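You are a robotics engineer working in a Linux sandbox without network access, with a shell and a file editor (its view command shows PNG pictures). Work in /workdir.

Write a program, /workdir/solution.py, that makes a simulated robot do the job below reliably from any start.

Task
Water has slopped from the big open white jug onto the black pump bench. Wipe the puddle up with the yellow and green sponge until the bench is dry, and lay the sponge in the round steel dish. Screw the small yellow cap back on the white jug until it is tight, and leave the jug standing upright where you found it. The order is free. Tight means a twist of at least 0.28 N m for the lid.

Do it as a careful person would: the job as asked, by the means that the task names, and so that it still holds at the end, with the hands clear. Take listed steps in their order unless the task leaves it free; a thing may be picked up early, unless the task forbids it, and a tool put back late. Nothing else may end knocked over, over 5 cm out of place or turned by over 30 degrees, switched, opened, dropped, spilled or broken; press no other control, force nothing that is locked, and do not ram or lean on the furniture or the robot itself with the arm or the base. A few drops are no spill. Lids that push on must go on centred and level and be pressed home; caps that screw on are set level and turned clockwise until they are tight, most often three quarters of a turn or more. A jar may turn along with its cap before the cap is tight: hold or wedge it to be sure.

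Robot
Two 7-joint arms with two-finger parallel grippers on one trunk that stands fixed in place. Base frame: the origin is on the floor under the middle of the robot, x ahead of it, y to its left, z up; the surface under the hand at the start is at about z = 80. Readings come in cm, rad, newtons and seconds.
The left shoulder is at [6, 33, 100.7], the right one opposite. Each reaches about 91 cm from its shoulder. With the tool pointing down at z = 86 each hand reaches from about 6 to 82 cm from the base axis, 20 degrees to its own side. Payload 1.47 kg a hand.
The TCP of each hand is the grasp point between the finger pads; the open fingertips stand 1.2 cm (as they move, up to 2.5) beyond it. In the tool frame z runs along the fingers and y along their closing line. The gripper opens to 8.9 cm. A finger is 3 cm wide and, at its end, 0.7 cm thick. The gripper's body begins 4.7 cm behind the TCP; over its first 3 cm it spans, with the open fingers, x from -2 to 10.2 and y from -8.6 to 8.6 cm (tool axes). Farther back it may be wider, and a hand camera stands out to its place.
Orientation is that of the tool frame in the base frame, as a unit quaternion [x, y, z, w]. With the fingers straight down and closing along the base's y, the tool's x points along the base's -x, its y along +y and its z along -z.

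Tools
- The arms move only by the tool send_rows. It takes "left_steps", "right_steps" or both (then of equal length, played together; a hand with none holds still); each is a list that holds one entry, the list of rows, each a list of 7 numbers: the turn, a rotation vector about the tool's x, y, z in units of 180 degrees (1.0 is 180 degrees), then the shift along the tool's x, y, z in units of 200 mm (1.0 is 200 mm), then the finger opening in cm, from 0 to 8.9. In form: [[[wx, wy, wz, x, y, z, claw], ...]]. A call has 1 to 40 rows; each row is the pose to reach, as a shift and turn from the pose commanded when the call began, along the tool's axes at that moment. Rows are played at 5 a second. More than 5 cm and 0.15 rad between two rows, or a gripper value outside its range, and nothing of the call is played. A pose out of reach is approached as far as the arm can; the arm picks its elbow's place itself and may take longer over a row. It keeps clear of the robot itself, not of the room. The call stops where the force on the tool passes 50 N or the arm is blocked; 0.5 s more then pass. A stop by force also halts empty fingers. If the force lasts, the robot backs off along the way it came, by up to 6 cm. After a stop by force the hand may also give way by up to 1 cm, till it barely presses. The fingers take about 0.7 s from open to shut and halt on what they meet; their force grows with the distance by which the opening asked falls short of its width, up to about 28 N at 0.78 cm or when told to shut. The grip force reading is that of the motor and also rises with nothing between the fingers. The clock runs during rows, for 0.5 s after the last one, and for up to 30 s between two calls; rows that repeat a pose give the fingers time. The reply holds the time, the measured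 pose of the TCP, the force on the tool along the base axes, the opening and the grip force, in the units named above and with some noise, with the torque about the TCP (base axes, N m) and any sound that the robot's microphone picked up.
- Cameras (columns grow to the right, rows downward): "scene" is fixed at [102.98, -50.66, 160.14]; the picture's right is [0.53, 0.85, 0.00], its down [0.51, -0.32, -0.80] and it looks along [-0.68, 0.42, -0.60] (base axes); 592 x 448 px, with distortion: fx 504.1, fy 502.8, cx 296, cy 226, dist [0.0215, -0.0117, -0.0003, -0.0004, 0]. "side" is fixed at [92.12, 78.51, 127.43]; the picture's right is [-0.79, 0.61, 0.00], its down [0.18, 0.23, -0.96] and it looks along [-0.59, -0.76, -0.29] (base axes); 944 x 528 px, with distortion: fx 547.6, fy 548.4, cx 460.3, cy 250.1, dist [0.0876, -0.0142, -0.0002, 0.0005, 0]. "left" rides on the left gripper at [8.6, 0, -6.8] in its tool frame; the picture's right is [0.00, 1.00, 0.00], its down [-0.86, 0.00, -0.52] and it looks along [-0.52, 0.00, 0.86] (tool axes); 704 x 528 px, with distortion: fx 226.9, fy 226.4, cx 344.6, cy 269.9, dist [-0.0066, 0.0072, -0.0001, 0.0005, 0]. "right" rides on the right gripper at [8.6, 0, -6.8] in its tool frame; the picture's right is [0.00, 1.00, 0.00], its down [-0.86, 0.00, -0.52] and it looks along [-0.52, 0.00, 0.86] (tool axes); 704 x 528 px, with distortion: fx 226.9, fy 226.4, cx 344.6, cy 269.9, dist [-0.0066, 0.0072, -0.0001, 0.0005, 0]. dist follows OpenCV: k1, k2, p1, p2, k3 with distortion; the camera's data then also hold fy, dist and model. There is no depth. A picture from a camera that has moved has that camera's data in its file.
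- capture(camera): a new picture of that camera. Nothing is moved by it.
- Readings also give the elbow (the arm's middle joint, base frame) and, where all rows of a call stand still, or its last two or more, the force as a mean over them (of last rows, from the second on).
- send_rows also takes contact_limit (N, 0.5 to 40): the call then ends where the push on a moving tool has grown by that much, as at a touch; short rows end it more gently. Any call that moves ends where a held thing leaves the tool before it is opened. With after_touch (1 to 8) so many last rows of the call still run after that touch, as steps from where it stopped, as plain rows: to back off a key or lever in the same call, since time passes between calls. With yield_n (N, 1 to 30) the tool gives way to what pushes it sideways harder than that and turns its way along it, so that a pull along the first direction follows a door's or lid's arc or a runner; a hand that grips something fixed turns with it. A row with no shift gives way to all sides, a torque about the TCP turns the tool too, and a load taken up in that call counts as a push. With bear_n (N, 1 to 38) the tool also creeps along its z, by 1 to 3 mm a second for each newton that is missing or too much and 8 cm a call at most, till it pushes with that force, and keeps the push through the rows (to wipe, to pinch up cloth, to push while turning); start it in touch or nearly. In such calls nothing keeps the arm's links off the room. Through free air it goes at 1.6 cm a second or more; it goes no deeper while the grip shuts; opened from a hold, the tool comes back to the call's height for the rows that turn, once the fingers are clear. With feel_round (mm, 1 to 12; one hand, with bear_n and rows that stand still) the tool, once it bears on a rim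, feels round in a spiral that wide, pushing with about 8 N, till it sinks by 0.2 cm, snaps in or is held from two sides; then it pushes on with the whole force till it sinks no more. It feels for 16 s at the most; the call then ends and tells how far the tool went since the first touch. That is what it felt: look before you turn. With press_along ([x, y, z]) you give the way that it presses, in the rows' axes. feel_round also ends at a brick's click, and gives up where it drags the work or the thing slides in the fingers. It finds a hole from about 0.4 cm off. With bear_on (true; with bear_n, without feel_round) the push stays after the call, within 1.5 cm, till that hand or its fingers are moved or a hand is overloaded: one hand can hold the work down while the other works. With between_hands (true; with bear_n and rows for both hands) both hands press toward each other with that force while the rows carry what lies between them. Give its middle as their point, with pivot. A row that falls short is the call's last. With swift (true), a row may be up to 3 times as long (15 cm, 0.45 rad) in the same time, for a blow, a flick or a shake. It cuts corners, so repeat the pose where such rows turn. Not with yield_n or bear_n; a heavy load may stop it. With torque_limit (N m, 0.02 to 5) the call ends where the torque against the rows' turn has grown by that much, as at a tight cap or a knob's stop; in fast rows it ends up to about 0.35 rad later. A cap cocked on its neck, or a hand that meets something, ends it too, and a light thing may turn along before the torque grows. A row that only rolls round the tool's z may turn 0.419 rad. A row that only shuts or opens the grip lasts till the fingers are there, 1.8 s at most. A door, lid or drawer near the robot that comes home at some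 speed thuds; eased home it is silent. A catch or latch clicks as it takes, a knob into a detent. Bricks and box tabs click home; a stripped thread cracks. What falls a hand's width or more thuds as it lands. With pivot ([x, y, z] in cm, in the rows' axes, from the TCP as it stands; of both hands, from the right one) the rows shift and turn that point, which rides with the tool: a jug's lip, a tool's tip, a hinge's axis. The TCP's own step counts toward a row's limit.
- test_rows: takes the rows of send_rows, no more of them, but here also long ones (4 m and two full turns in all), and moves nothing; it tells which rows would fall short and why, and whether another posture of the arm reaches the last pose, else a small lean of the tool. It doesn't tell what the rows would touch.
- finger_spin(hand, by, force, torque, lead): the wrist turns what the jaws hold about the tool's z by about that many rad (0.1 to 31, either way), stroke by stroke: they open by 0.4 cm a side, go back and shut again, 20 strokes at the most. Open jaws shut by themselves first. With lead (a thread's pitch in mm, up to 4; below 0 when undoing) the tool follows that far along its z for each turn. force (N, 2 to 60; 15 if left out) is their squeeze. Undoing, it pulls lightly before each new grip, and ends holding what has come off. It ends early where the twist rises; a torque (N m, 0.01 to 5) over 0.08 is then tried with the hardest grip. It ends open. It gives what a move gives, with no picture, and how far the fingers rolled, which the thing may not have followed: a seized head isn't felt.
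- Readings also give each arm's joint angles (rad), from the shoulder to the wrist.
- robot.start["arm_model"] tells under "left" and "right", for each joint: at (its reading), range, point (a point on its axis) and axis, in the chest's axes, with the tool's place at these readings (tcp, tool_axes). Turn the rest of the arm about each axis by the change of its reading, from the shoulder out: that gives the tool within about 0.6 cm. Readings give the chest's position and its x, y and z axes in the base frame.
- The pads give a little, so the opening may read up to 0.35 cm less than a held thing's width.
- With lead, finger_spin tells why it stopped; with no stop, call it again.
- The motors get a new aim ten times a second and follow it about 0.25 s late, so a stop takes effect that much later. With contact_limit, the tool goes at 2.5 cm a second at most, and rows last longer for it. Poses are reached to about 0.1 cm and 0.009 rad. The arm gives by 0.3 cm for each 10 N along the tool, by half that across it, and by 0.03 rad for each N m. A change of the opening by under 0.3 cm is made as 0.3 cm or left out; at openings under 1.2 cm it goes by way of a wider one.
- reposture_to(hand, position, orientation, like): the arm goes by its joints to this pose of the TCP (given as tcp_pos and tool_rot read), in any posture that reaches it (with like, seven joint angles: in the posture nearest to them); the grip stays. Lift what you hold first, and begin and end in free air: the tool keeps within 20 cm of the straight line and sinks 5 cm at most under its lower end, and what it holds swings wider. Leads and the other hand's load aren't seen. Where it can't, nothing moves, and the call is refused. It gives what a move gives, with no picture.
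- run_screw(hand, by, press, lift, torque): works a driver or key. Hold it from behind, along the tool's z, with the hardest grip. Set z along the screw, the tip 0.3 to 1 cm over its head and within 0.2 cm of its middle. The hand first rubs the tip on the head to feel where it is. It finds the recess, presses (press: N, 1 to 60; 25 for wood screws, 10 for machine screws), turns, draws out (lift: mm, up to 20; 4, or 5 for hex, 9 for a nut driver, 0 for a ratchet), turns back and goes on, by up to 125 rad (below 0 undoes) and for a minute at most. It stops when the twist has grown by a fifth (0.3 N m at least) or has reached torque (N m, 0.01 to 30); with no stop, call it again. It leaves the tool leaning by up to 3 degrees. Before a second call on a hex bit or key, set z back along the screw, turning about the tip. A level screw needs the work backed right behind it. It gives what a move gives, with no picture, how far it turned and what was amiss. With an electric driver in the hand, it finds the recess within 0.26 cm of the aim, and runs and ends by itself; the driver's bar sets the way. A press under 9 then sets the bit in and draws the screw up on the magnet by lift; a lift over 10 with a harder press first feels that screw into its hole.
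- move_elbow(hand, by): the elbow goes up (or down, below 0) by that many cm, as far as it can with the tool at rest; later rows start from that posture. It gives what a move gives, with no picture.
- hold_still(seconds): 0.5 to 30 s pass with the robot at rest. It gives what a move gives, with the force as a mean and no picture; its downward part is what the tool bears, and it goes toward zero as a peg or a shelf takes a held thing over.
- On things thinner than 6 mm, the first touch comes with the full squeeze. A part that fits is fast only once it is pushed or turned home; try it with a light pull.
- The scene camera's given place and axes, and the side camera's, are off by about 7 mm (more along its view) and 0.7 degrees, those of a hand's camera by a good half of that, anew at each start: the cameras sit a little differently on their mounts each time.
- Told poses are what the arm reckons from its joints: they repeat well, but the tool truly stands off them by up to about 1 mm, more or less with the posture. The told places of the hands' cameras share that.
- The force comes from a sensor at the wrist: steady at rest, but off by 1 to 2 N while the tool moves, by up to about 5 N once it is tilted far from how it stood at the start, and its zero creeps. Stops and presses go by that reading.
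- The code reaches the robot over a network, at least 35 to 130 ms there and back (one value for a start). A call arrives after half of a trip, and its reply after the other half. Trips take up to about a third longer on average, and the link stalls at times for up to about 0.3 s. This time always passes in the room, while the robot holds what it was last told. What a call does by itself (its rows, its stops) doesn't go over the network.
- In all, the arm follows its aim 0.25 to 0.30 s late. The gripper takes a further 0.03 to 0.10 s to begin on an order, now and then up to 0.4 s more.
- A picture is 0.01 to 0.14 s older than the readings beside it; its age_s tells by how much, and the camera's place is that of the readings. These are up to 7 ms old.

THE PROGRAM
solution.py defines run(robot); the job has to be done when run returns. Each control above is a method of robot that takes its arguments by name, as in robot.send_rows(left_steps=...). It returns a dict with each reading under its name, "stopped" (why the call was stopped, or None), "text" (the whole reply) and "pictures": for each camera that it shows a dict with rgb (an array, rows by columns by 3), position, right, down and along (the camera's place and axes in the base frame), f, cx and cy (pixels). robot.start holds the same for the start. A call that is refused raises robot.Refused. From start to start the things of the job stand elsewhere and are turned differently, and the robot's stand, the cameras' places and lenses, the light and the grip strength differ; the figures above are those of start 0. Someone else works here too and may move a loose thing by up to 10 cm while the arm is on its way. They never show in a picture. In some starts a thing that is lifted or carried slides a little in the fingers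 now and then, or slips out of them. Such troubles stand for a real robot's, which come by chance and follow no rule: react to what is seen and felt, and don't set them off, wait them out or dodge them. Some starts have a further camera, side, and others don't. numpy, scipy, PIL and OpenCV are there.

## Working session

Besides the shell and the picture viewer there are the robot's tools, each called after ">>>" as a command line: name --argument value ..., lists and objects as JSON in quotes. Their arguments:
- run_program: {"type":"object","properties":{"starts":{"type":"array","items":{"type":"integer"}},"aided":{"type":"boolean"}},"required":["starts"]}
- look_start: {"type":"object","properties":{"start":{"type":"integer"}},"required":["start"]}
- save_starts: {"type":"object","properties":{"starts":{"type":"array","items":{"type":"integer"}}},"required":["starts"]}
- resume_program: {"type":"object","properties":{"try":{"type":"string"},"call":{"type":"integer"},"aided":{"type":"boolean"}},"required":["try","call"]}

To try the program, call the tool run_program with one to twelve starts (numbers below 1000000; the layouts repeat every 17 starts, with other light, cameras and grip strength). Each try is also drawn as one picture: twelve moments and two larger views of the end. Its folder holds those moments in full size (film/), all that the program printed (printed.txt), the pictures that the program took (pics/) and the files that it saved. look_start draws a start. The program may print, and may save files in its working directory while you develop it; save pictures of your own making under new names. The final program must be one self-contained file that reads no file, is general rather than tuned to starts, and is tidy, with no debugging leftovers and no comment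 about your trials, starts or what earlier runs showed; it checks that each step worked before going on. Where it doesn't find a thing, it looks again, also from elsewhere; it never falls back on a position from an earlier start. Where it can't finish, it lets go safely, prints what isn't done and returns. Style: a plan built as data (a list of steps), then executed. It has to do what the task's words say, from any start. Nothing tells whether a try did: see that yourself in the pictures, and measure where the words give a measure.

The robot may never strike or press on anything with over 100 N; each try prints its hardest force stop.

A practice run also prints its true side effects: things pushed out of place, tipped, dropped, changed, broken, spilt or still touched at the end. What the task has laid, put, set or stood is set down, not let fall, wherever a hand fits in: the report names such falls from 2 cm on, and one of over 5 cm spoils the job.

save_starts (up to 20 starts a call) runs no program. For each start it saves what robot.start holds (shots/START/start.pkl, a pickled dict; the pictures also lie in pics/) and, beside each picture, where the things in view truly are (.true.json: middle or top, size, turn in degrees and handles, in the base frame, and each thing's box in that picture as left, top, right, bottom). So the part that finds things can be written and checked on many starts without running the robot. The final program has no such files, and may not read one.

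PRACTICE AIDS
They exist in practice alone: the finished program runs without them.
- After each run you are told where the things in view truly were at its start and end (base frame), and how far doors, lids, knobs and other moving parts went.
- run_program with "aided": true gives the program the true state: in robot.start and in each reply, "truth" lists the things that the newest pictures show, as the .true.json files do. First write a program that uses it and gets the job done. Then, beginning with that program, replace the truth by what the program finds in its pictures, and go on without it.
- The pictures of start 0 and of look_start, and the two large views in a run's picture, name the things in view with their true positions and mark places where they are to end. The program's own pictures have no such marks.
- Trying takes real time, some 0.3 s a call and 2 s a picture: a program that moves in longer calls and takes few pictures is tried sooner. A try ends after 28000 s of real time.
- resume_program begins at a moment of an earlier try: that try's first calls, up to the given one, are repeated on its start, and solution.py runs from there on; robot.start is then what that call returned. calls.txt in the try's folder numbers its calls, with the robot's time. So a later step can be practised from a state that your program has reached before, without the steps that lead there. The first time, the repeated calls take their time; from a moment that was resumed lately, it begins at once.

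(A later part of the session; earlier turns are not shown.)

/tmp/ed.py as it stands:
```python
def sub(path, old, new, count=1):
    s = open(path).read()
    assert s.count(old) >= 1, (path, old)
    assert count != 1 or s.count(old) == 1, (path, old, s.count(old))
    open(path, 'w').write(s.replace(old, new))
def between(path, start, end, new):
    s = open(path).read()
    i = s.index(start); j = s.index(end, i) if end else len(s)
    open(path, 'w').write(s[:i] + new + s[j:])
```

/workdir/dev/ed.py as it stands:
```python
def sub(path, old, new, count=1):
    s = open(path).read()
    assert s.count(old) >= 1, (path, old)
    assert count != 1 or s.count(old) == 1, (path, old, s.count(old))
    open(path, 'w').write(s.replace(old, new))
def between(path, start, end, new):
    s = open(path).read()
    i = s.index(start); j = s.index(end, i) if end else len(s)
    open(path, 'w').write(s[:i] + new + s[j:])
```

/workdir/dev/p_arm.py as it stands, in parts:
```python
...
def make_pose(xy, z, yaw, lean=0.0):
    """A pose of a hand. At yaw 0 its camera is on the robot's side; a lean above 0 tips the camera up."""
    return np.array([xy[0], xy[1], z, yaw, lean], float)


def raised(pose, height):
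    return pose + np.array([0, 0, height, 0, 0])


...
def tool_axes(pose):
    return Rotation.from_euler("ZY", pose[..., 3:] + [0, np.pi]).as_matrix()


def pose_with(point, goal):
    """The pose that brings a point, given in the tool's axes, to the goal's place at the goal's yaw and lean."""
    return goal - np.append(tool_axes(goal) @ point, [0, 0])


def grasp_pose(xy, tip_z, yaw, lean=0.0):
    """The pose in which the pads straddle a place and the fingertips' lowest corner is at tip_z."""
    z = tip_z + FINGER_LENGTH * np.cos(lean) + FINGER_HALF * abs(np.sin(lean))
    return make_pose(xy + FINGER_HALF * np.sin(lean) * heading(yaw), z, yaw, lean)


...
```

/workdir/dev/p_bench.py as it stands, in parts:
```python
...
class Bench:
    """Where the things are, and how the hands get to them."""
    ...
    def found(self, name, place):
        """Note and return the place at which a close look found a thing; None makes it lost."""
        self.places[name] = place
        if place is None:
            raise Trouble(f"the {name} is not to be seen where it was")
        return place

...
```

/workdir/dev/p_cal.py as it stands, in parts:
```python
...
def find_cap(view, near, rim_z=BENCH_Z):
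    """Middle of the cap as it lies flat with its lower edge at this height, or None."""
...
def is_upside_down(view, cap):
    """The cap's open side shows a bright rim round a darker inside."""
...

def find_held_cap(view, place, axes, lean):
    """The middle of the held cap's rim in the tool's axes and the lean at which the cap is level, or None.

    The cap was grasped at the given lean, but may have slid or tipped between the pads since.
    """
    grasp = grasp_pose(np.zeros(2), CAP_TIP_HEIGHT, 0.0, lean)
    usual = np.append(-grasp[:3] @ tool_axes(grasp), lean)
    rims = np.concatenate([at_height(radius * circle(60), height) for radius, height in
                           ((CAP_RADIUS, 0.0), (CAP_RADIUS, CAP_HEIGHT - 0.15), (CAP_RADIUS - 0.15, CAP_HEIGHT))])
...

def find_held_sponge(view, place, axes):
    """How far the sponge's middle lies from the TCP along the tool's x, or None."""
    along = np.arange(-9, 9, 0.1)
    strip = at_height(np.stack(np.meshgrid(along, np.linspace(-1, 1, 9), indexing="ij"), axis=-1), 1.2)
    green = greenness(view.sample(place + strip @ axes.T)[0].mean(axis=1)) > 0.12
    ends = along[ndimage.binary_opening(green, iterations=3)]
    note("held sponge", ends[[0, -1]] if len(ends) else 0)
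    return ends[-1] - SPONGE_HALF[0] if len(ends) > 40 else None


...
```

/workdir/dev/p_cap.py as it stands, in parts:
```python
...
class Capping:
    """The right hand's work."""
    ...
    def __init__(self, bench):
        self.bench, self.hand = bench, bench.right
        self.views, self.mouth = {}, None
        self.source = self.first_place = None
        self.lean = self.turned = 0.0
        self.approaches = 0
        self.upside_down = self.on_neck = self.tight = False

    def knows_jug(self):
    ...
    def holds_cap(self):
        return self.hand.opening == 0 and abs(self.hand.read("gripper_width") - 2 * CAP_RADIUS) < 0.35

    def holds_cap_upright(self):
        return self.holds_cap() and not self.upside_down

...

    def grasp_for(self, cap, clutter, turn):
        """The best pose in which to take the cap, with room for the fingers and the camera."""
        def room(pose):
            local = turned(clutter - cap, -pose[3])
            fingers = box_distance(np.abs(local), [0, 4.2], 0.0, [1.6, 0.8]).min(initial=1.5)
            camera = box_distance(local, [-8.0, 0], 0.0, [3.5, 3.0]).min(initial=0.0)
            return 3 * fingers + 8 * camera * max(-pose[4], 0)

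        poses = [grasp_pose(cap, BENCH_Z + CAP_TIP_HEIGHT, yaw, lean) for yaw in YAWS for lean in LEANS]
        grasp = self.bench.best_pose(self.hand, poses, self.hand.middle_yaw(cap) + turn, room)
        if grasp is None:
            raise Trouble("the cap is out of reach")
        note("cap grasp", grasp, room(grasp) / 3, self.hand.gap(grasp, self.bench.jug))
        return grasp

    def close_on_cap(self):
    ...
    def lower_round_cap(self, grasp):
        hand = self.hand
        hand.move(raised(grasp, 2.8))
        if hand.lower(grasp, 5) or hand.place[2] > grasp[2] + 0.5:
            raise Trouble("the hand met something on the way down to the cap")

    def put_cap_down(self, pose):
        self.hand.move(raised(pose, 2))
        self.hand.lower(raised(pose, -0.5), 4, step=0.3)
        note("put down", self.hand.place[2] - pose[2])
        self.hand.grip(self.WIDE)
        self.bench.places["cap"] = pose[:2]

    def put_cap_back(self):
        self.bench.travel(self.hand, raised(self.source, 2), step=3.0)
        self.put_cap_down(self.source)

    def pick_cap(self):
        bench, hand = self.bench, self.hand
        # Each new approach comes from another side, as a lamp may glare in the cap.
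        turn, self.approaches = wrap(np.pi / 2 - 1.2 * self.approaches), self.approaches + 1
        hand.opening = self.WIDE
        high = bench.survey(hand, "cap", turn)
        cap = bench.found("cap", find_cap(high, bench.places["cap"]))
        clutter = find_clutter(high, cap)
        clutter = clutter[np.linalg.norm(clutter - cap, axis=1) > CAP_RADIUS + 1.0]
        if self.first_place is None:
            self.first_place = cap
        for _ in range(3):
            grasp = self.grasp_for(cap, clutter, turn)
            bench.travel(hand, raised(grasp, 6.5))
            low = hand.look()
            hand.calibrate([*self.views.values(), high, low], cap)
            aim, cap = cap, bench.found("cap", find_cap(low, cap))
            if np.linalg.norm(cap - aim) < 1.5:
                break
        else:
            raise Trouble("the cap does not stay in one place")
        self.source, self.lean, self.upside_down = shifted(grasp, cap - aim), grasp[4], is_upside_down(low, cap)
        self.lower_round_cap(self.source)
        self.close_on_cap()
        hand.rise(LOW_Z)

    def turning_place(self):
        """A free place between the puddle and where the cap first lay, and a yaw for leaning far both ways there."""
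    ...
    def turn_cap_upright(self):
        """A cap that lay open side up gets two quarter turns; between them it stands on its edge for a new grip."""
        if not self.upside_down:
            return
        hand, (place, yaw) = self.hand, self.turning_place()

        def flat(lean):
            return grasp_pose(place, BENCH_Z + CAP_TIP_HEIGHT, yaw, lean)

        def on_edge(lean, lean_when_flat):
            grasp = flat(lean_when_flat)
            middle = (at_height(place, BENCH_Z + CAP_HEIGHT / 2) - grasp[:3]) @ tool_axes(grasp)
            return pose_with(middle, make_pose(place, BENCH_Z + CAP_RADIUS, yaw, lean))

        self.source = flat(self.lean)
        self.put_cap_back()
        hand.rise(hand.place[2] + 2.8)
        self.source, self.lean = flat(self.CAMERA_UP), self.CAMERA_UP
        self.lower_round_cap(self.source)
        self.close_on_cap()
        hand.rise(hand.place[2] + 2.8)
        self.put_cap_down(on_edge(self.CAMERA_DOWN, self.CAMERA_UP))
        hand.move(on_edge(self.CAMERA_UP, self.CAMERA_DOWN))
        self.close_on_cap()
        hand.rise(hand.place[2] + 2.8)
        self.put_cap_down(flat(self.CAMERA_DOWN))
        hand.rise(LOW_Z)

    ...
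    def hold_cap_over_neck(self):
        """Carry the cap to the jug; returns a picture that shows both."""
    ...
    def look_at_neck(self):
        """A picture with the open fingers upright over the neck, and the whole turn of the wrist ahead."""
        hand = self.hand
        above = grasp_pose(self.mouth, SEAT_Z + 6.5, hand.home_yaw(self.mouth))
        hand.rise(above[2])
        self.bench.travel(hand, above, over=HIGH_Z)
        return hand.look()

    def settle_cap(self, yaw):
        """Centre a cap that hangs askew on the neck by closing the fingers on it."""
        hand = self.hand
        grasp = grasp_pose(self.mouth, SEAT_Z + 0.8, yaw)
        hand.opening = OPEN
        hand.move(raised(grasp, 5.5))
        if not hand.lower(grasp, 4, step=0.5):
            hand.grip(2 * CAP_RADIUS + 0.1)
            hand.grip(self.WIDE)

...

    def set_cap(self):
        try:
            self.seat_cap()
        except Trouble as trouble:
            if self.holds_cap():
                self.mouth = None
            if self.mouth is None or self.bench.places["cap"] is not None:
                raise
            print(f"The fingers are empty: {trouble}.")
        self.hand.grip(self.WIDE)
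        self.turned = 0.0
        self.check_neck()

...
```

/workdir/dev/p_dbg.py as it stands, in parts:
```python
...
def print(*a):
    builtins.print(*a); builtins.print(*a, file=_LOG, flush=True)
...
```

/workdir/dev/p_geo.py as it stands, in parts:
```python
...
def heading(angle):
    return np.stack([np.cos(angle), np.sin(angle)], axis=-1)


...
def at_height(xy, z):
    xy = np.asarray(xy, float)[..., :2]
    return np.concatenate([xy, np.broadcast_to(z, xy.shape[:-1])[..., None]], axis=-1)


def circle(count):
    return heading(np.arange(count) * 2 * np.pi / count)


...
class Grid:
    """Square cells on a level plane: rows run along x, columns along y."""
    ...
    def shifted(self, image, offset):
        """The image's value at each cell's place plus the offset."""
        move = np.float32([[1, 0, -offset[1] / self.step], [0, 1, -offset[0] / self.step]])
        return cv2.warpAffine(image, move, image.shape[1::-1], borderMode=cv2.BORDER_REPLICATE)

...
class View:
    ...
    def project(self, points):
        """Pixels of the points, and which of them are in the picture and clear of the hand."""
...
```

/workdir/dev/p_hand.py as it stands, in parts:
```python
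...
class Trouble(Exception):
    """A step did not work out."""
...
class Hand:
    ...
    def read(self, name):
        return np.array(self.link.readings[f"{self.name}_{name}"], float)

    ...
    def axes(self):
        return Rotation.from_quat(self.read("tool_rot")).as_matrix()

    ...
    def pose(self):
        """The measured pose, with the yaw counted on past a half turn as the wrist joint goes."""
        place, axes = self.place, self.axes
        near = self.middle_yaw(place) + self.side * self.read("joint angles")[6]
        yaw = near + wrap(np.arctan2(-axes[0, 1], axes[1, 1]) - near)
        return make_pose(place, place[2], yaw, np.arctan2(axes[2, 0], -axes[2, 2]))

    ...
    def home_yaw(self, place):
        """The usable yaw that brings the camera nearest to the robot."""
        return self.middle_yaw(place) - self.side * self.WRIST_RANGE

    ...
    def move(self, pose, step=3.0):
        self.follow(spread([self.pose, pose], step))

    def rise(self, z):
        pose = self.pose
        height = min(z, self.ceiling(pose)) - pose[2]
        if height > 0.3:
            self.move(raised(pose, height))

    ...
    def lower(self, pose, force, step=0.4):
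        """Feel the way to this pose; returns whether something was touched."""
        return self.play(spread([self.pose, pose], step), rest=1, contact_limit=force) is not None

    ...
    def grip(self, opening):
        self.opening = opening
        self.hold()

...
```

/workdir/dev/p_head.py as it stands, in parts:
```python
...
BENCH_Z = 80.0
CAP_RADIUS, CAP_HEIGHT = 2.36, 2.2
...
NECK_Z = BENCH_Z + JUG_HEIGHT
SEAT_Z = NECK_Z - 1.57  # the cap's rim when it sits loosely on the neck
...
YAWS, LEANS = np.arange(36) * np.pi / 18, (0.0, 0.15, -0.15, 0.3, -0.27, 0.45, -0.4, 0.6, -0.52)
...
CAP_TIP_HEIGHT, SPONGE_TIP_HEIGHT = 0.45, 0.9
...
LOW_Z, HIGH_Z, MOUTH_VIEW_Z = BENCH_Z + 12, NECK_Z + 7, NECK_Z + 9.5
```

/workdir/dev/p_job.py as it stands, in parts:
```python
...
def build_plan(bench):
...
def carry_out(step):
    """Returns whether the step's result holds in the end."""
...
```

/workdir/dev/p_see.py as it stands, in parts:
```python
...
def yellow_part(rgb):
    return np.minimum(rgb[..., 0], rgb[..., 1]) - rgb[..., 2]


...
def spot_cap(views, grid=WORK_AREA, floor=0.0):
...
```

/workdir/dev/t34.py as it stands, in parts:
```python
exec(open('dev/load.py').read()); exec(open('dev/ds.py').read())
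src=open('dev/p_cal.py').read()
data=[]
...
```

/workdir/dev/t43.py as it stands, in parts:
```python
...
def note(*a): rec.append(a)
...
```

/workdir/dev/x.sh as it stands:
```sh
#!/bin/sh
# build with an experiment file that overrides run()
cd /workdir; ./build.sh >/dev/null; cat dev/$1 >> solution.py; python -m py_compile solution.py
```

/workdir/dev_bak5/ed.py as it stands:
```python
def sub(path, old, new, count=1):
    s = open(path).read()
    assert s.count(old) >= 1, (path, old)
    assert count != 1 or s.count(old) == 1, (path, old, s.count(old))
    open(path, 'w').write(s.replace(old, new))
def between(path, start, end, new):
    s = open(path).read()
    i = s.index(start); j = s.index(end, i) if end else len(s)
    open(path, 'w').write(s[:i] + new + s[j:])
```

```bash
cd /workdir && python - <<'E'
import sys; sys.path.insert(0,'dev')
from ed import *
f='dev/p_cal.py'
between(f,'def find_held_cap','def find_held_sponge','''def cap_rims():
    """Points round both ends of the level cap, from the middle of its open side."""
    return np.concatenate([at_height(radius * circle(60), height) for radius, height in
                           ((CAP_RADIUS, 0.0), (CAP_RADIUS, CAP_HEIGHT - 0.15), (CAP_RADIUS - 0.15, CAP_HEIGHT))])


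def yellow_edge(view, middle, ways, along):
    """The pixels at which the yellow ends on spokes from a middle pixel."""
    yellow = np.sqrt(np.maximum(yellow_part(view.rgb), 0) + 0.3)
    spokes = cv2.remap(yellow, (middle + along[:, None] * ways[:, None]).astype(np.float32), None, cv2.INTER_LINEAR)
    return middle + ways * along[ndimage.gaussian_filter1d(spokes, 4, order=1).argmin(axis=1), None]


def beyond_hull(pixels, outline):
    """How far each pixel lies outside the outline's convex hull, below zero inside it."""
    normals = circle(180).T
    return (pixels @ normals - (outline @ normals).max(axis=0)).max(axis=1)


def find_tipped_cap(view, near, z, tilt):
    """The cap's middle, the heading of its axis and its tilt, or None; z and tilt are rough guesses."""
    rough = spot_cap([view], Grid(near, 16, 0.2), z - BENCH_Z - 0.6 * CAP_HEIGHT)
    if rough is None:
        return None
    rough, rims = at_height(rough, z), cap_rims() - [0, 0, CAP_HEIGHT / 2]
    scale = view.matrix[0, 0] / np.linalg.norm(rough - view.place)
    edge = yellow_edge(view, view.project(rough)[0], circle(72), np.arange(0.5 * scale, 3.6 * scale, 0.25))

    def misfit(guess):
        outline = view.project(guess[:3] + Rotation.from_euler("ZY", guess[3:]).apply(rims))[0]
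        return np.append(beyond_hull(edge, outline) / scale, 0.2 * (guess[[2, 4]] - [z, tilt]))

    fit = min((least_squares(misfit, [*rough, yaw, tilt], loss="soft_l1", f_scale=0.05) for yaw in YAWS[::6]),
              key=lambda fit: fit.cost)
    note("tipped", fit.x, np.median(np.abs(fit.fun)))
    return (fit.x[:3], *fit.x[3:]) if np.median(np.abs(fit.fun)) < 0.1 else None


def find_cap_on_edge(view, near):
    """Place of the cap as it stands on its edge and the heading of its axis, or None."""
    middle, along, tilt = find_tipped_cap(view, near, BENCH_Z + CAP_RADIUS, np.pi / 2) or (None, None, 0.0)
    return (middle[:2], along) if abs(tilt - np.pi / 2) < 0.3 and abs(middle[2] - BENCH_Z - CAP_RADIUS) < 1.5 else None


def find_askew_cap(view, mouth):
    """Place of a cap that rides on top of the neck and the heading of its axis, or None."""
    middle, along, _ = find_tipped_cap(view, mouth, NECK_Z + 0.2, 0.3) or (np.zeros(3), None, None)
    return (middle[:2], along) if middle[2] > NECK_Z + 0.1 and np.linalg.norm(middle[:2] - mouth) < 3 else None


def find_held_cap(view, place, axes, lean):
    """The middle of the held cap's rim in the tool's axes and the lean at which the cap is level, or None.

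    The cap was grasped at the given lean, but may have slid or tipped between the pads since.
    """
    grasp = grasp_pose(np.zeros(2), CAP_TIP_HEIGHT, 0.0, lean)
    usual, rims = np.append(-grasp[:3] @ tool_axes(grasp), lean), cap_rims()
    ways = circle(96)
    ways = ways[np.abs(ways[:, 1]) > 0.6]  # the fingers hide the cap's sides

    def outline(guess):
        return view.project(place + (rims @ tool_axes(np.append(grasp[:4], guess[3])) + guess[:3]) @ axes.T)[0]

    def misfit(guess, edge):
        return np.append(beyond_hull(edge, outline(guess)), 40 * (guess[3] - lean))

    def fit_from(guess):
        edge = yellow_edge(view, outline(guess).mean(axis=0), ways, np.arange(25, 75, 0.25))
        return least_squares(misfit, guess, loss="soft_l1", f_scale=0.4, args=(edge,))

    fit = min((fit_from(usual + [0, 0, slide, 0]) for slide in (1, 0, -1, -2, -3)), key=lambda fit: fit.cost)
    error, change = np.median(np.abs(fit.fun)), np.abs(fit.x - usual)
    note("held", fit.x - usual, error)
    in_place = error < 1.5 and np.all(change < [0.35, 0.35, 0.35, 0.08])
    slid = error < 0.45 and np.all(change < [1.8, 0.6, 3.5, 0.4])
    return (fit.x[:3], fit.x[3]) if in_place or slid else None


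''')
f='dev/p_cap.py'
sub(f,'''        self.approaches = 0
        self.upside_down = self.on_neck = self.tight = False
''','''        self.approaches = self.quarter_turns = 0
        self.on_neck = self.tight = False
''')
sub(f,"return self.holds_cap() and not self.upside_down","return self.holds_cap() and self.quarter_turns == 0")
sub(f,'''    def grasp_for(self, cap, clutter, turn):
''','''    def measure_cap(self, view, near):
        """The cap's place and the yaws at which it can be taken; notes how far it has to be turned over."""
        cap = find_cap(view, near)
        if cap is not None:
            self.quarter_turns = 2 if is_upside_down(view, cap) else 0
            return self.bench.found("cap", cap), YAWS
        cap, along = find_cap_on_edge(view, near) or (None, None)
        self.quarter_turns = 1
        return self.bench.found("cap", cap), (along, along + np.pi)

    def grasp_for(self, cap, yaws, clutter, turn):
''')
sub(f,"yaw, lean) for yaw in YAWS for lean in LEANS]\n        grasp = self.bench","yaw, lean) for yaw in yaws for lean in LEANS]\n        grasp = self.bench")
sub(f,'''cap = bench.found("cap", find_cap(high, bench.places["cap"]))''','''cap, yaws = self.measure_cap(high, bench.places["cap"])''')
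sub(f,"self.grasp_for(cap, clutter, turn)","self.grasp_for(cap, yaws, clutter, turn)")
sub(f,'''aim, cap = cap, bench.found("cap", find_cap(low, cap))''','''aim, (cap, yaws) = cap, self.measure_cap(low, cap)''')
sub(f,"self.source, self.lean, self.upside_down = shifted(grasp, cap - aim), grasp[4], is_upside_down(low, cap)","self.source, self.lean = shifted(grasp, cap - aim), grasp[4]")
sub(f,'''        """A cap that lay open side up gets two quarter turns; between them it stands on its edge for a new grip."""
        if not self.upside_down:
''','''        """Turn the cap over by quarter turns; before the last one it stands on its edge for a new grip."""
        if self.quarter_turns == 0:
''')
sub(f,'''        hand.rise(hand.place[2] + 2.8)
        self.source, self.lean = flat(self.CAMERA_UP), self.CAMERA_UP
        self.lower_round_cap(self.source)
        self.close_on_cap()
        hand.rise(hand.place[2] + 2.8)
        self.put_cap_down(on_edge(self.CAMERA_DOWN, self.CAMERA_UP))
''','''        if self.quarter_turns == 2:
            hand.rise(hand.place[2] + 2.8)
            self.source, self.lean = flat(self.CAMERA_UP), self.CAMERA_UP
            self.lower_round_cap(self.source)
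            self.close_on_cap()
            hand.rise(hand.place[2] + 2.8)
            self.put_cap_down(on_edge(self.CAMERA_DOWN, self.CAMERA_UP))
''')
between(f,'    def settle_cap','    def set_cap','''    def take_cap_off(self, cap, along):
        """Lift an askew cap off the neck, gripping it across the way it is tipped, and put it back on the bench."""
        hand, home = self.hand, self.hand.home_yaw(cap)
        grasp = grasp_pose(cap, SEAT_Z + 0.8, home - (home - along) % np.pi)
        hand.move(raised(grasp, 5.7))
        self.lower_round_cap(grasp)
        hand.grip(0.0)
        note("askew width", hand.read("gripper_width"))
        hand.rise(HIGH_Z)
        self.put_cap_back()
        self.mouth = None

    def check_neck(self):
        """Note whether the cap sits level on the neck; returns its place there."""
        view = self.look_at_neck()
        cap, askew = find_cap(view, self.mouth, SEAT_Z), find_askew_cap(view, self.mouth)
        self.on_neck = cap is not None and askew is None
        if askew is not None:
            self.take_cap_off(*askew)
        if not self.on_neck:
            raise Trouble("the cap did not sit level on the neck")
        return cap

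''')
E
cat > dev/e16.py <<'E'

# experiment: the cap is first left on its edge, then once let go askew over the neck; capping only
_rng = np.random.default_rng()
_state = {"askew": False}
_seat = Capping.seat_cap
def seat(self):
    if _state["askew"]:
        return _seat(self)
    _state["askew"] = True
    hand = self.hand
    view = self.hold_cap_over_neck()
    rim, lean = find_held_cap(view, hand.place, hand.axes, self.lean)
    off = _rng.uniform(0.5, 1.6) * heading(_rng.uniform(0, 6.28))
    note("ASKEW", off)
    level = pose_with(rim, make_pose(self.mouth + off, 0.0, hand.pose[3], lean))
    hand.move(raised(level, NECK_Z + 0.6))
    hand.lower(raised(level, NECK_Z - 0.2), 3, step=0.25)
Capping.seat_cap = seat
def run(robot):
    bench = Bench(robot)
    plan = build_plan(bench)
    cap = plan[0].act.__self__
    hand = cap.hand
    carry_out(plan[0]); carry_out(plan[1])
    place, yaw = cap.turning_place()
    flat = lambda lean: grasp_pose(place, BENCH_Z + CAP_TIP_HEIGHT, yaw, lean)
    def on_edge(lean, lean_when_flat):
        grasp = flat(lean_when_flat)
        middle = (at_height(place, BENCH_Z + CAP_HEIGHT / 2) - grasp[:3]) @ tool_axes(grasp)
        return pose_with(middle, make_pose(place, BENCH_Z + CAP_RADIUS, yaw, lean))
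    cap.source = flat(cap.lean); cap.put_cap_back()
    hand.rise(hand.place[2] + 2.8)
    cap.lower_round_cap(flat(cap.CAMERA_UP)); cap.close_on_cap(); hand.rise(hand.place[2] + 2.8)
    cap.put_cap_down(on_edge(cap.CAMERA_DOWN, cap.CAMERA_UP))
    # regrip upright, and set it down at another yaw
    hand.move(flat(0.0)); cap.close_on_cap(); hand.rise(hand.place[2] + 2.8)
    cap.put_cap_down(grasp_pose(place, BENCH_Z + CAP_TIP_HEIGHT, yaw + _rng.uniform(-1.5, 1.5)))
    hand.rise(LOW_Z)
    note("LEFT ON EDGE", place)
    print("Not done", [step.aim for step in plan[:7] if not carry_out(step)])
E
sh dev/x.sh e16.py; awk 'length>120' dev/p_*.py | grep -v '^ *note(' | head
```

```text
        view, lambda colours: np.minimum(np.minimum(colours[..., 0], colours[..., 1]) - colours[..., 2], 1.0), centre, CAP_RADIUS,
    builtins.print(*[x if isinstance(x, str) or x is None else np.round(np.asarray(x, float), 3) for x in a], file=_LOG, flush=True)
        T = [(t["name"][:6], t["centre"], t.get("yaw"), t.get("tilt")) for t in reply.get("truth", []) if t["name"] in ("lid", "sponge", "water jug", "steel parts dish")]
            p = np.array(self.readings[h + "_tcp_pos"]); A = Rotation.from_quat(self.readings[h + "_tool_rot"]).as_matrix()
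        extra = [l for l in reply["text"].splitlines() if "sound" in l.lower() or "hear" in l.lower() or "feel_round" in arguments and not l.startswith(("left", "right", "chest", "clock"))]
            builtins.print(f"  [{_count[0]}] t={reply['clock']}", str(reply["stopped"]).split(";")[0][:150], *extra, file=_LOG, flush=True)
```

>>> run_program --starts '[104,106,109,111,114,116]' --aided true

```text
start 104: the program ran to its end; ended at 697 s after 439 calls; force stops 0; side effects: water jug/cap on the floor; sponge was laid on the spill, not wiped over it; picture: runs/030_start104/film.png
truly, at the start (base frame, cm): sponge middle [43.0, -18.6, 81.6]; steel parts dish middle [53.1, 29.5, 82.1], turned -129.0 degrees; water jug middle [43.7, -45.7, 93.4], turned 52.0 degrees; test valve lever middle [61.6, -3.5, 84.5], turned to 0.0 degrees (shut 0.0, open 90.0); dust cap second cam lever middle [59.9, 9.8, 81.8], turned to -0.0 degrees (shut 0.0, open 125.0); battery plug middle [68.5, 23.8, 89.3], turned 90.0 degrees; dust cap middle [62.5, 10.1, 81.8], turned -10.0 degrees
truly, at the end (base frame, cm): sponge middle [43.0, -18.6, 81.6]; steel parts dish middle [53.1, 29.5, 82.1], turned -129.0 degrees; water jug middle [43.7, -45.7, 93.4], turned 52.0 degrees
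truly, parts that move: test valve lever turns from 0 (shut) to 90 (open) degrees: 0 at the start, 0 to 0 on the way, 0 at the end; dust cap second cam lever turns from 0 (shut) to 125 (open) degrees: -0 at the start, -0 to -0 on the way, -0 at the end; gauge coupler first cam lever turns from 0 (shut) to 125 (open) degrees: 0 at the start, 0 to 0 on the way, 0 at the end; gauge coupler second cam lever turns from 0 (shut) to 125 (open) degrees: 0 at the start, 0 to 0 on the way, 0 at the end; spare clamp screw turns from 0 (shut) to 720 (open) degrees: 0 at the start, 0 to 0 on the way, 0 at the end; spare clamp screw turns from 0 (shut) to 720 (open) degrees: 0 at the start, 0 to 0 on the way, 0 at the end; dust cap first cam lever turns from 0 (shut) to 125 (open) degrees: -0 at the start, -0 to -0 on the way, -0 at the end; gauge needle turns from 0 (shut) to 270 (open) degrees: 0 at the start, 0 to 0 on the way, 0 at the end
Trouble while trying to set the cap on the neck: the cap did not sit level on the neck.
Trouble while trying to pick up the cap: the cap is nowhere to be seen.
Trouble while trying to pick up the cap: the cap is nowhere to be seen.
Trouble while trying to pick up the cap: the cap is nowhere to be seen.
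Trouble while trying to pick up the cap: the cap is nowhere to be seen.
Trouble while trying to pick up the cap: the cap is nowhere to be seen.
Trouble while trying to pick up the cap: the cap is nowhere to be seen.
Trouble while trying to pick up the cap: the cap is nowhere to be seen.
Trouble while trying to pick up the cap: the cap is nowhere to be seen.
Trouble while trying to pick up the cap: the cap is nowhere to be seen.
Trouble while trying to pick up the cap: the cap is nowhere to be seen.
Trouble while trying to pick up the cap: the cap is nowhere to be seen.
Trouble while trying to pick up the cap: the cap is nowhere to be seen.
Not done ['set the cap on the neck', 'screw the cap tight on the jug']

start 106: the program ran to its end; ended at 690 s after 441 calls; force stops 0; side effects: water jug/cap on the floor; sponge was laid on the spill, not wiped over it; picture: runs/030_start106/film.png
truly, at the start (base frame, cm): sponge middle [53.3, -14.2, 81.6]; steel parts dish middle [55.4, 41.7, 82.1], turned 131.0 degrees; water jug middle [51.7, -30.0, 93.4], turned -10.0 degrees
truly, at the end (base frame, cm): sponge middle [53.3, -14.2, 81.6]; steel parts dish middle [55.4, 41.7, 82.1], turned 131.0 degrees; water jug middle [51.7, -30.0, 93.4], turned -10.0 degrees
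truly, parts that move: gauge coupler first cam lever turns from 0 (shut) to 125 (open) degrees: 0 at the start, 0 to 0 on the way, 0 at the end; test valve lever turns from 0 (shut) to 90 (open) degrees: 0 at the start, 0 to 0 on the way, 0 at the end; gauge coupler second cam lever turns from 0 (shut) to 125 (open) degrees: 0 at the start, 0 to 0 on the way, 0 at the end; pump outlet clamp screw turns from 0 (shut) to 720 (open) degrees: 630 at the start, 630 to 630 on the way, 630 at the end; spare clamp screw turns from 0 (shut) to 720 (open) degrees: 0 at the start, 0 to 0 on the way, 0 at the end; dust cap second cam lever turns from 0 (shut) to 125 (open) degrees: -0 at the start, -0 to -0 on the way, -0 at the end; dust cap first cam lever turns from 0 (shut) to 125 (open) degrees: -0 at the start, -0 to -0 on the way, -0 at the end; gauge needle turns from 0 (shut) to 270 (open) degrees: 0 at the start, 0 to 0 on the way, 0 at the end
Trouble while trying to set the cap on the neck: the cap did not sit level on the neck.
Trouble while trying to pick up the cap: the cap is nowhere to be seen.
Trouble while trying to pick up the cap: the cap is nowhere to be seen.
Trouble while trying to pick up the cap: the cap is nowhere to be seen.
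Trouble while trying to pick up the cap: the cap is nowhere to be seen.
Trouble while trying to pick up the cap: the cap is nowhere to be seen.
Trouble while trying to pick up the cap: the cap is nowhere to be seen.
Trouble while trying to pick up the cap: the cap is nowhere to be seen.
Trouble while trying to pick up the cap: the cap is nowhere to be seen.
Trouble while trying to pick up the cap: the cap is nowhere to be seen.
Trouble while trying to pick up the cap: the cap is nowhere to be seen.
Trouble while trying to pick up the cap: the cap is nowhere to be seen.
Trouble while trying to pick up the cap: the cap is nowhere to be seen.
Not done ['set the cap on the neck', 'screw the cap tight on the jug']

start 109: the program crashed; ended at 34 s after 18 calls; force stops 0; side effects: sponge was laid on the spill, not wiped over it; picture: runs/030_start109/film.png
truly, at the start (base frame, cm): sponge middle [56.1, -6.0, 81.6]; steel parts dish middle [60.2, 32.1, 82.1], turned -38.0 degrees; water jug middle [47.0, -44.3, 93.4], turned 132.0 degrees
truly, at the end (base frame, cm): sponge middle [56.1, -6.0, 81.6]; steel parts dish middle [60.2, 32.1, 82.1], turned -38.0 degrees; water jug middle [47.0, -44.3, 93.4], turned 132.0 degrees; lid middle [55.9, -16.5, 81.1], turned 97.0 degrees; gauge coupler first cam lever middle [66.0, -5.9, 81.8], turned to 0.0 degrees (shut 0.0, open 125.0); nut driver middle [67.8, -27.8, 81.6], turned 94.0 degrees; gauge needle middle [68.3, -3.1, 85.5], turned to 0.0 degrees (shut 0.0, open 270.0); gauge coupler second cam lever middle [71.0, -5.7, 81.8], turned to 0.0 degrees (shut 0.0, open 125.0); gauge coupler middle [68.2, -1.0, 82.7], turned -177.0 degrees; test valve lever middle [66.6, 1.5, 84.5],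 turned to 0.0 degrees (shut 0.0, open 90.0); spare clamp screw middle [76.0, 4.6, 80.9], turned to 0.0 degrees (shut 0.0, open 720.0); hose clamp middle [77.2, 6.1, 80.9], turned -170.0 degrees; spare clamp screw middle [80.7, 2.9, 80.9], turned to 0.0 degrees (shut 0.0, open 720.0); dust cap second cam lever middle [64.9, 14.8, 81.8], turned to -0.0 degrees (shut 0.0, open 125.0); hose clamp middle [82.1, 1.7, 80.9], turned 100.0 degrees; dust cap first cam lever middle [69.9, 13.9, 81.8], turned to -0.0 degrees (shut 0.0, open 125.0)
truly, parts that move: gauge coupler first cam lever turns from 0 (shut) to 125 (open) degrees: 0 at the start, 0 to 0 on the way, 0 at the end; gauge coupler second cam lever turns from 0 (shut) to 125 (open) degrees: 0 at the start, 0 to 0 on the way, 0 at the end; test valve lever turns from 0 (shut) to 90 (open) degrees: 0 at the start, 0 to 0 on the way, 0 at the end; spare clamp screw turns from 0 (shut) to 720 (open) degrees: 0 at the start, 0 to 0 on the way, 0 at the end; spare clamp screw turns from 0 (shut) to 720 (open) degrees: 0 at the start, 0 to 0 on the way, 0 at the end; dust cap second cam lever turns from 0 (shut) to 125 (open) degrees: -0 at the start, -0 to -0 on the way, -0 at the end; dust cap first cam lever turns from 0 (shut) to 125 (open) degrees: -0 at the start, -0 to -0 on the way, -0 at the end; gauge needle turns from 0 (shut) to 270 (open) degrees: 0 at the start, 0 to 0 on the way, 0 at the end
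Traceback (most recent call last):
  File "solution.py", line 1575, in run
    place, yaw = cap.turning_place()
                 ~~~~~~~~~~~~~~~~~^^
  File "solution.py", line 1084, in turning_place
    bench.travel(hand, hand.drawn_in(make_pose(middle, BENCH_Z + 30, hand.home_yaw(middle)), BENCH_Z + 30))
    ~~~~~~~~~~~~^^^^^^^^^^^^^^^^^^^^^^^^^^^^^^^^^^^^^^^^^^^^^^^^^^^^^^^^^^^^^^^^^^^^^^^^^^^^^^^^^^^^^^^^^^^
  File "solution.py", line 903, in travel
    return hand.follow(spread([start, up, *across, goal], step + 0.5))
           ~~~~~~~~~~~^^^^^^^^^^^^^^^^^^^^^^^^^^^^^^^^^^^^^^^^^^^^^^^^
  File "solution.py", line 787, in follow
    raise Trouble(f"the {self.name} hand did not reach {np.round(poses[-1, :3], 1)}: {stopped}")
<run_path>.Trouble: the right hand did not reach [ 55.6  -7.3 110. ]: stopped in row 4 (right hand): the held thing left the tool; the commanded pose is now the measured one

start 111: the program ran to its end; ended at 696 s after 433 calls; force stops 0; side effects: water jug/cap on the floor; sponge was laid on the spill, not wiped over it; picture: runs/030_start111/film.png
truly, at the start (base frame, cm): sponge middle [58.4, -7.1, 81.6]; steel parts dish middle [45.1, 27.5, 82.1], turned 104.0 degrees; water jug middle [49.0, -49.6, 93.4], turned -152.0 degrees
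truly, at the end (base frame, cm): sponge middle [58.1, -7.2, 81.6]; steel parts dish middle [45.1, 27.5, 82.1], turned 104.0 degrees; water jug middle [49.0, -49.6, 93.4], turned -152.0 degrees
truly, parts that move: gauge coupler first cam lever turns from 0 (shut) to 125 (open) degrees: 0 at the start, 0 to 0 on the way, 0 at the end; gauge coupler second cam lever turns from 0 (shut) to 125 (open) degrees: 0 at the start, 0 to 0 on the way, 0 at the end; test valve lever turns from 0 (shut) to 90 (open) degrees: 0 at the start, 0 to 0 on the way, 0 at the end; spare clamp screw turns from 0 (shut) to 720 (open) degrees: 0 at the start, 0 to 0 on the way, 0 at the end; spare clamp screw turns from 0 (shut) to 720 (open) degrees: 0 at the start, 0 to 0 on the way, 0 at the end; dust cap second cam lever turns from 0 (shut) to 125 (open) degrees: -0 at the start, -0 to -0 on the way, -0 at the end; dust cap first cam lever turns from 0 (shut) to 125 (open) degrees: -0 at the start, -0 to -0 on the way, -0 at the end; gauge needle turns from 0 (shut) to 270 (open) degrees: 0 at the start, 0 to 0 on the way, 0 at the end
Trouble while trying to hold the cap open side down: the right hand did not reach [ 54.9  -7.2 110. ]: stopped in row 8 (right hand): the held thing left the tool; the commanded pose is now the measured one.
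Trouble while trying to hold the cap open side down: the right hand did not reach [ 46.9 -21.2  84.8]: stopped in row 20 (right hand): the held thing left the tool; the commanded pose is now the measured one.
Trouble while trying to set the cap on the neck: the cap did not sit level on the neck.
Trouble while trying to pick up the cap: the cap is nowhere to be seen.
Trouble while trying to pick up the cap: the cap is nowhere to be seen.
Trouble while trying to pick up the cap: the cap is nowhere to be seen.
Trouble while trying to pick up the cap: the cap is nowhere to be seen.
Trouble while trying to pick up the cap: the cap is nowhere to be seen.
Trouble while trying to pick up the cap: the cap is nowhere to be seen.
Trouble while trying to pick up the cap: the cap is nowhere to be seen.
Trouble while trying to pick up the cap: the cap is nowhere to be seen.
Trouble while trying to pick up the cap: the cap is nowhere to be seen.
Trouble while trying to pick up the cap: the cap is nowhere to be seen.
Trouble while trying to pick up the cap: the cap is nowhere to be seen.
Not done ['set the cap on the neck', 'screw the cap tight on the jug']

start 114: the program crashed; ended at 37 s after 16 calls; force stops 0; side effects: sponge was laid on the spill, not wiped over it; picture: runs/030_start114/film.png
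truly, at the start (base frame, cm): sponge middle [39.2, -17.7, 81.6]; steel parts dish middle [42.9, 38.7, 82.1], turned -167.0 degrees; water jug middle [49.9, -42.7, 93.4], turned 104.0 degrees; test valve lever middle [61.6, 6.5, 84.5], turned to 0.0 degrees (shut 0.0, open 90.0); gauge coupler first cam lever middle [60.9, -0.9, 81.8], turned to 0.0 degrees (shut 0.0, open 125.0); gauge coupler middle [63.2, 4.0, 82.7], turned -177.0 degrees
truly, at the end (base frame, cm): sponge middle [39.2, -17.7, 81.6]; steel parts dish middle [42.9, 38.7, 82.1], turned -167.0 degrees; water jug middle [49.9, -42.7, 93.4], turned 104.0 degrees; lid middle [46.9, 2.2, 81.2], turned -53.0 degrees; gauge needle middle [63.3, 1.9, 85.5], turned to 0.0 degrees (shut 0.0, open 270.0); test valve lever middle [61.6, 6.5, 84.5], turned to 0.0 degrees (shut 0.0, open 90.0); gauge coupler first cam lever middle [60.9, -0.9, 81.8], turned to 0.0 degrees (shut 0.0, open 125.0); gauge coupler middle [63.2, 4.0, 82.7], turned -177.0 degrees; gauge coupler second cam lever middle [66.0, -0.7, 81.8], turned to 0.0 degrees (shut 0.0, open 125.0); dust cap second cam lever middle [59.9, 19.8, 81.8], turned to -0.0 degrees (shut 0.0, open 125.0); nut driver middle [62.8, -22.8, 81.6], turned 94.0 degrees; dust cap middle [62.5, 20.1, 81.8], turned -10.0 degrees; dust cap first cam lever middle [64.9, 18.9, 81.8], turned to -0.0 degrees (shut 0.0, open 125.0); spare clamp screw middle [71.0, 9.6, 80.9], turned to 0.0 degrees (shut 0.0, open 720.0); hose clamp middle [72.2, 11.0, 80.9], turned -170.0 degrees; spare clamp screw middle [75.7, 7.9, 80.9], turned to 0.0 degrees (shut 0.0, open 720.0)
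truly, parts that move: test valve lever turns from 0 (shut) to 90 (open) degrees: 0 at the start, 0 to 0 on the way, 0 at the end; gauge coupler first cam lever turns from 0 (shut) to 125 (open) degrees: 0 at the start, 0 to 0 on the way, 0 at the end; gauge coupler second cam lever turns from 0 (shut) to 125 (open) degrees: 0 at the start, 0 to 0 on the way, 0 at the end; spare clamp screw turns from 0 (shut) to 720 (open) degrees: 0 at the start, 0 to 0 on the way, 0 at the end; dust cap second cam lever turns from 0 (shut) to 125 (open) degrees: -0 at the start, -0 to -0 on the way, -0 at the end; dust cap first cam lever turns from 0 (shut) to 125 (open) degrees: -0 at the start, -0 to -0 on the way, -0 at the end; gauge needle turns from 0 (shut) to 270 (open) degrees: 0 at the start, 0 to 0 on the way, 0 at the end; spare clamp screw turns from 0 (shut) to 720 (open) degrees: 0 at the start, 0 to 0 on the way, 0 at the end
Traceback (most recent call last):
  File "solution.py", line 1581, in run
    cap.source = flat(cap.lean); cap.put_cap_back()
                                 ~~~~~~~~~~~~~~~~^^
  File "solution.py", line 1050, in put_cap_back
    self.bench.travel(self.hand, raised(self.source, 2), step=3.0)
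    ~~~~~~~~~~~~~~~~~^^^^^^^^^^^^^^^^^^^^^^^^^^^^^^^^^^^^^^^^^^^^^
  File "solution.py", line 903, in travel
    return hand.follow(spread([start, up, *across, goal], step + 0.5))
           ~~~~~~~~~~~^^^^^^^^^^^^^^^^^^^^^^^^^^^^^^^^^^^^^^^^^^^^^^^^
  File "solution.py", line 787, in follow
    raise Trouble(f"the {self.name} hand did not reach {np.round(poses[-1, :3], 1)}: {stopped}")
<run_path>.Trouble: the right hand did not reach [44.5  2.1 84.8]: stopped in row 11 (right hand): the held thing left the tool; the commanded pose is now the measured one

start 116: the program crashed; ended at 36 s after 18 calls; force stops 0; side effects: sponge was laid on the spill, not wiped over it; picture: runs/030_start116/film.png
truly, at the start (base frame, cm): sponge middle [44.5, -16.3, 81.6]; steel parts dish middle [51.1, 52.8, 82.1], turned 101.0 degrees; water jug middle [48.6, -43.4, 93.4], turned 39.0 degrees
truly, at the end (base frame, cm): sponge middle [44.5, -16.3, 81.6]; steel parts dish middle [51.1, 52.8, 82.1], turned 101.0 degrees; water jug middle [48.6, -43.4, 93.4], turned 39.0 degrees; test valve lever middle [66.6, 1.5, 84.5], turned to 0.0 degrees (shut 0.0, open 90.0); lid middle [48.3, -10.0, 81.6], turned 77.0 degrees; gauge coupler first cam lever middle [66.0, -5.9, 81.8], turned to 0.0 degrees (shut 0.0, open 125.0); gauge coupler middle [68.2, -1.0, 82.7], turned -177.0 degrees; gauge coupler second cam lever middle [71.0, -5.7, 81.8], turned to 0.0 degrees (shut 0.0, open 125.0); nut driver middle [67.8, -27.8, 81.6], turned 94.0 degrees; dust cap second cam lever middle [64.9, 14.8, 81.8], turned to -0.0 degrees (shut 0.0, open 125.0); dust cap first cam lever middle [69.9, 13.9, 81.8], turned to -0.0 degrees (shut 0.0, open 125.0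); dust cap middle [67.5, 15.1, 81.8], turned -10.0 degrees; hose clamp middle [77.2, 6.1, 80.9], turned -170.0 degrees; spare clamp screw middle [80.7, 2.9, 80.9], turned to 0.0 degrees (shut 0.0, open 720.0); clamp tray middle [80.0, 6.5, 81.5], turned 90.0 degrees; hose clamp middle [82.1, 1.7, 80.9], turned 100.0 degrees
truly, parts that move: pump outlet clamp screw turns from 0 (shut) to 720 (open) degrees: 630 at the start, 630 to 630 on the way, 630 at the end; gauge coupler first cam lever turns from 0 (shut) to 125 (open) degrees: 0 at the start, 0 to 0 on the way, 0 at the end; gauge coupler second cam lever turns from 0 (shut) to 125 (open) degrees: 0 at the start, 0 to 0 on the way, 0 at the end; test valve lever turns from 0 (shut) to 90 (open) degrees: 0 at the start, 0 to 0 on the way, 0 at the end; spare clamp screw turns from 0 (shut) to 720 (open) degrees: 0 at the start, 0 to 0 on the way, 0 at the end; dust cap second cam lever turns from 0 (shut) to 125 (open) degrees: -0 at the start, -0 to -0 on the way, -0 at the end; dust cap first cam lever turns from 0 (shut) to 125 (open) degrees: -0 at the start, -0 to -0 on the way, -0 at the end; gauge needle turns from 0 (shut) to 270 (open) degrees: 0 at the start, 0 to 0 on the way, 0 at the end
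Traceback (most recent call last):
  File "solution.py", line 1575, in run
    place, yaw = cap.turning_place()
                 ~~~~~~~~~~~~~~~~~^^
  File "solution.py", line 1084, in turning_place
    bench.travel(hand, hand.drawn_in(make_pose(middle, BENCH_Z + 30, hand.home_yaw(middle)), BENCH_Z + 30))
    ~~~~~~~~~~~~^^^^^^^^^^^^^^^^^^^^^^^^^^^^^^^^^^^^^^^^^^^^^^^^^^^^^^^^^^^^^^^^^^^^^^^^^^^^^^^^^^^^^^^^^^^
  File "solution.py", line 903, in travel
    return hand.follow(spread([start, up, *across, goal], step + 0.5))
           ~~~~~~~~~~~^^^^^^^^^^^^^^^^^^^^^^^^^^^^^^^^^^^^^^^^^^^^^^^^
  File "solution.py", line 787, in follow
    raise Trouble(f"the {self.name} hand did not reach {np.round(poses[-1, :3], 1)}: {stopped}")
<run_path>.Trouble: the right hand did not reach [ 55.1  -6.8 110. ]: stopped in row 12 (right hand): the held thing left the tool; the commanded pose is now the measured one
```

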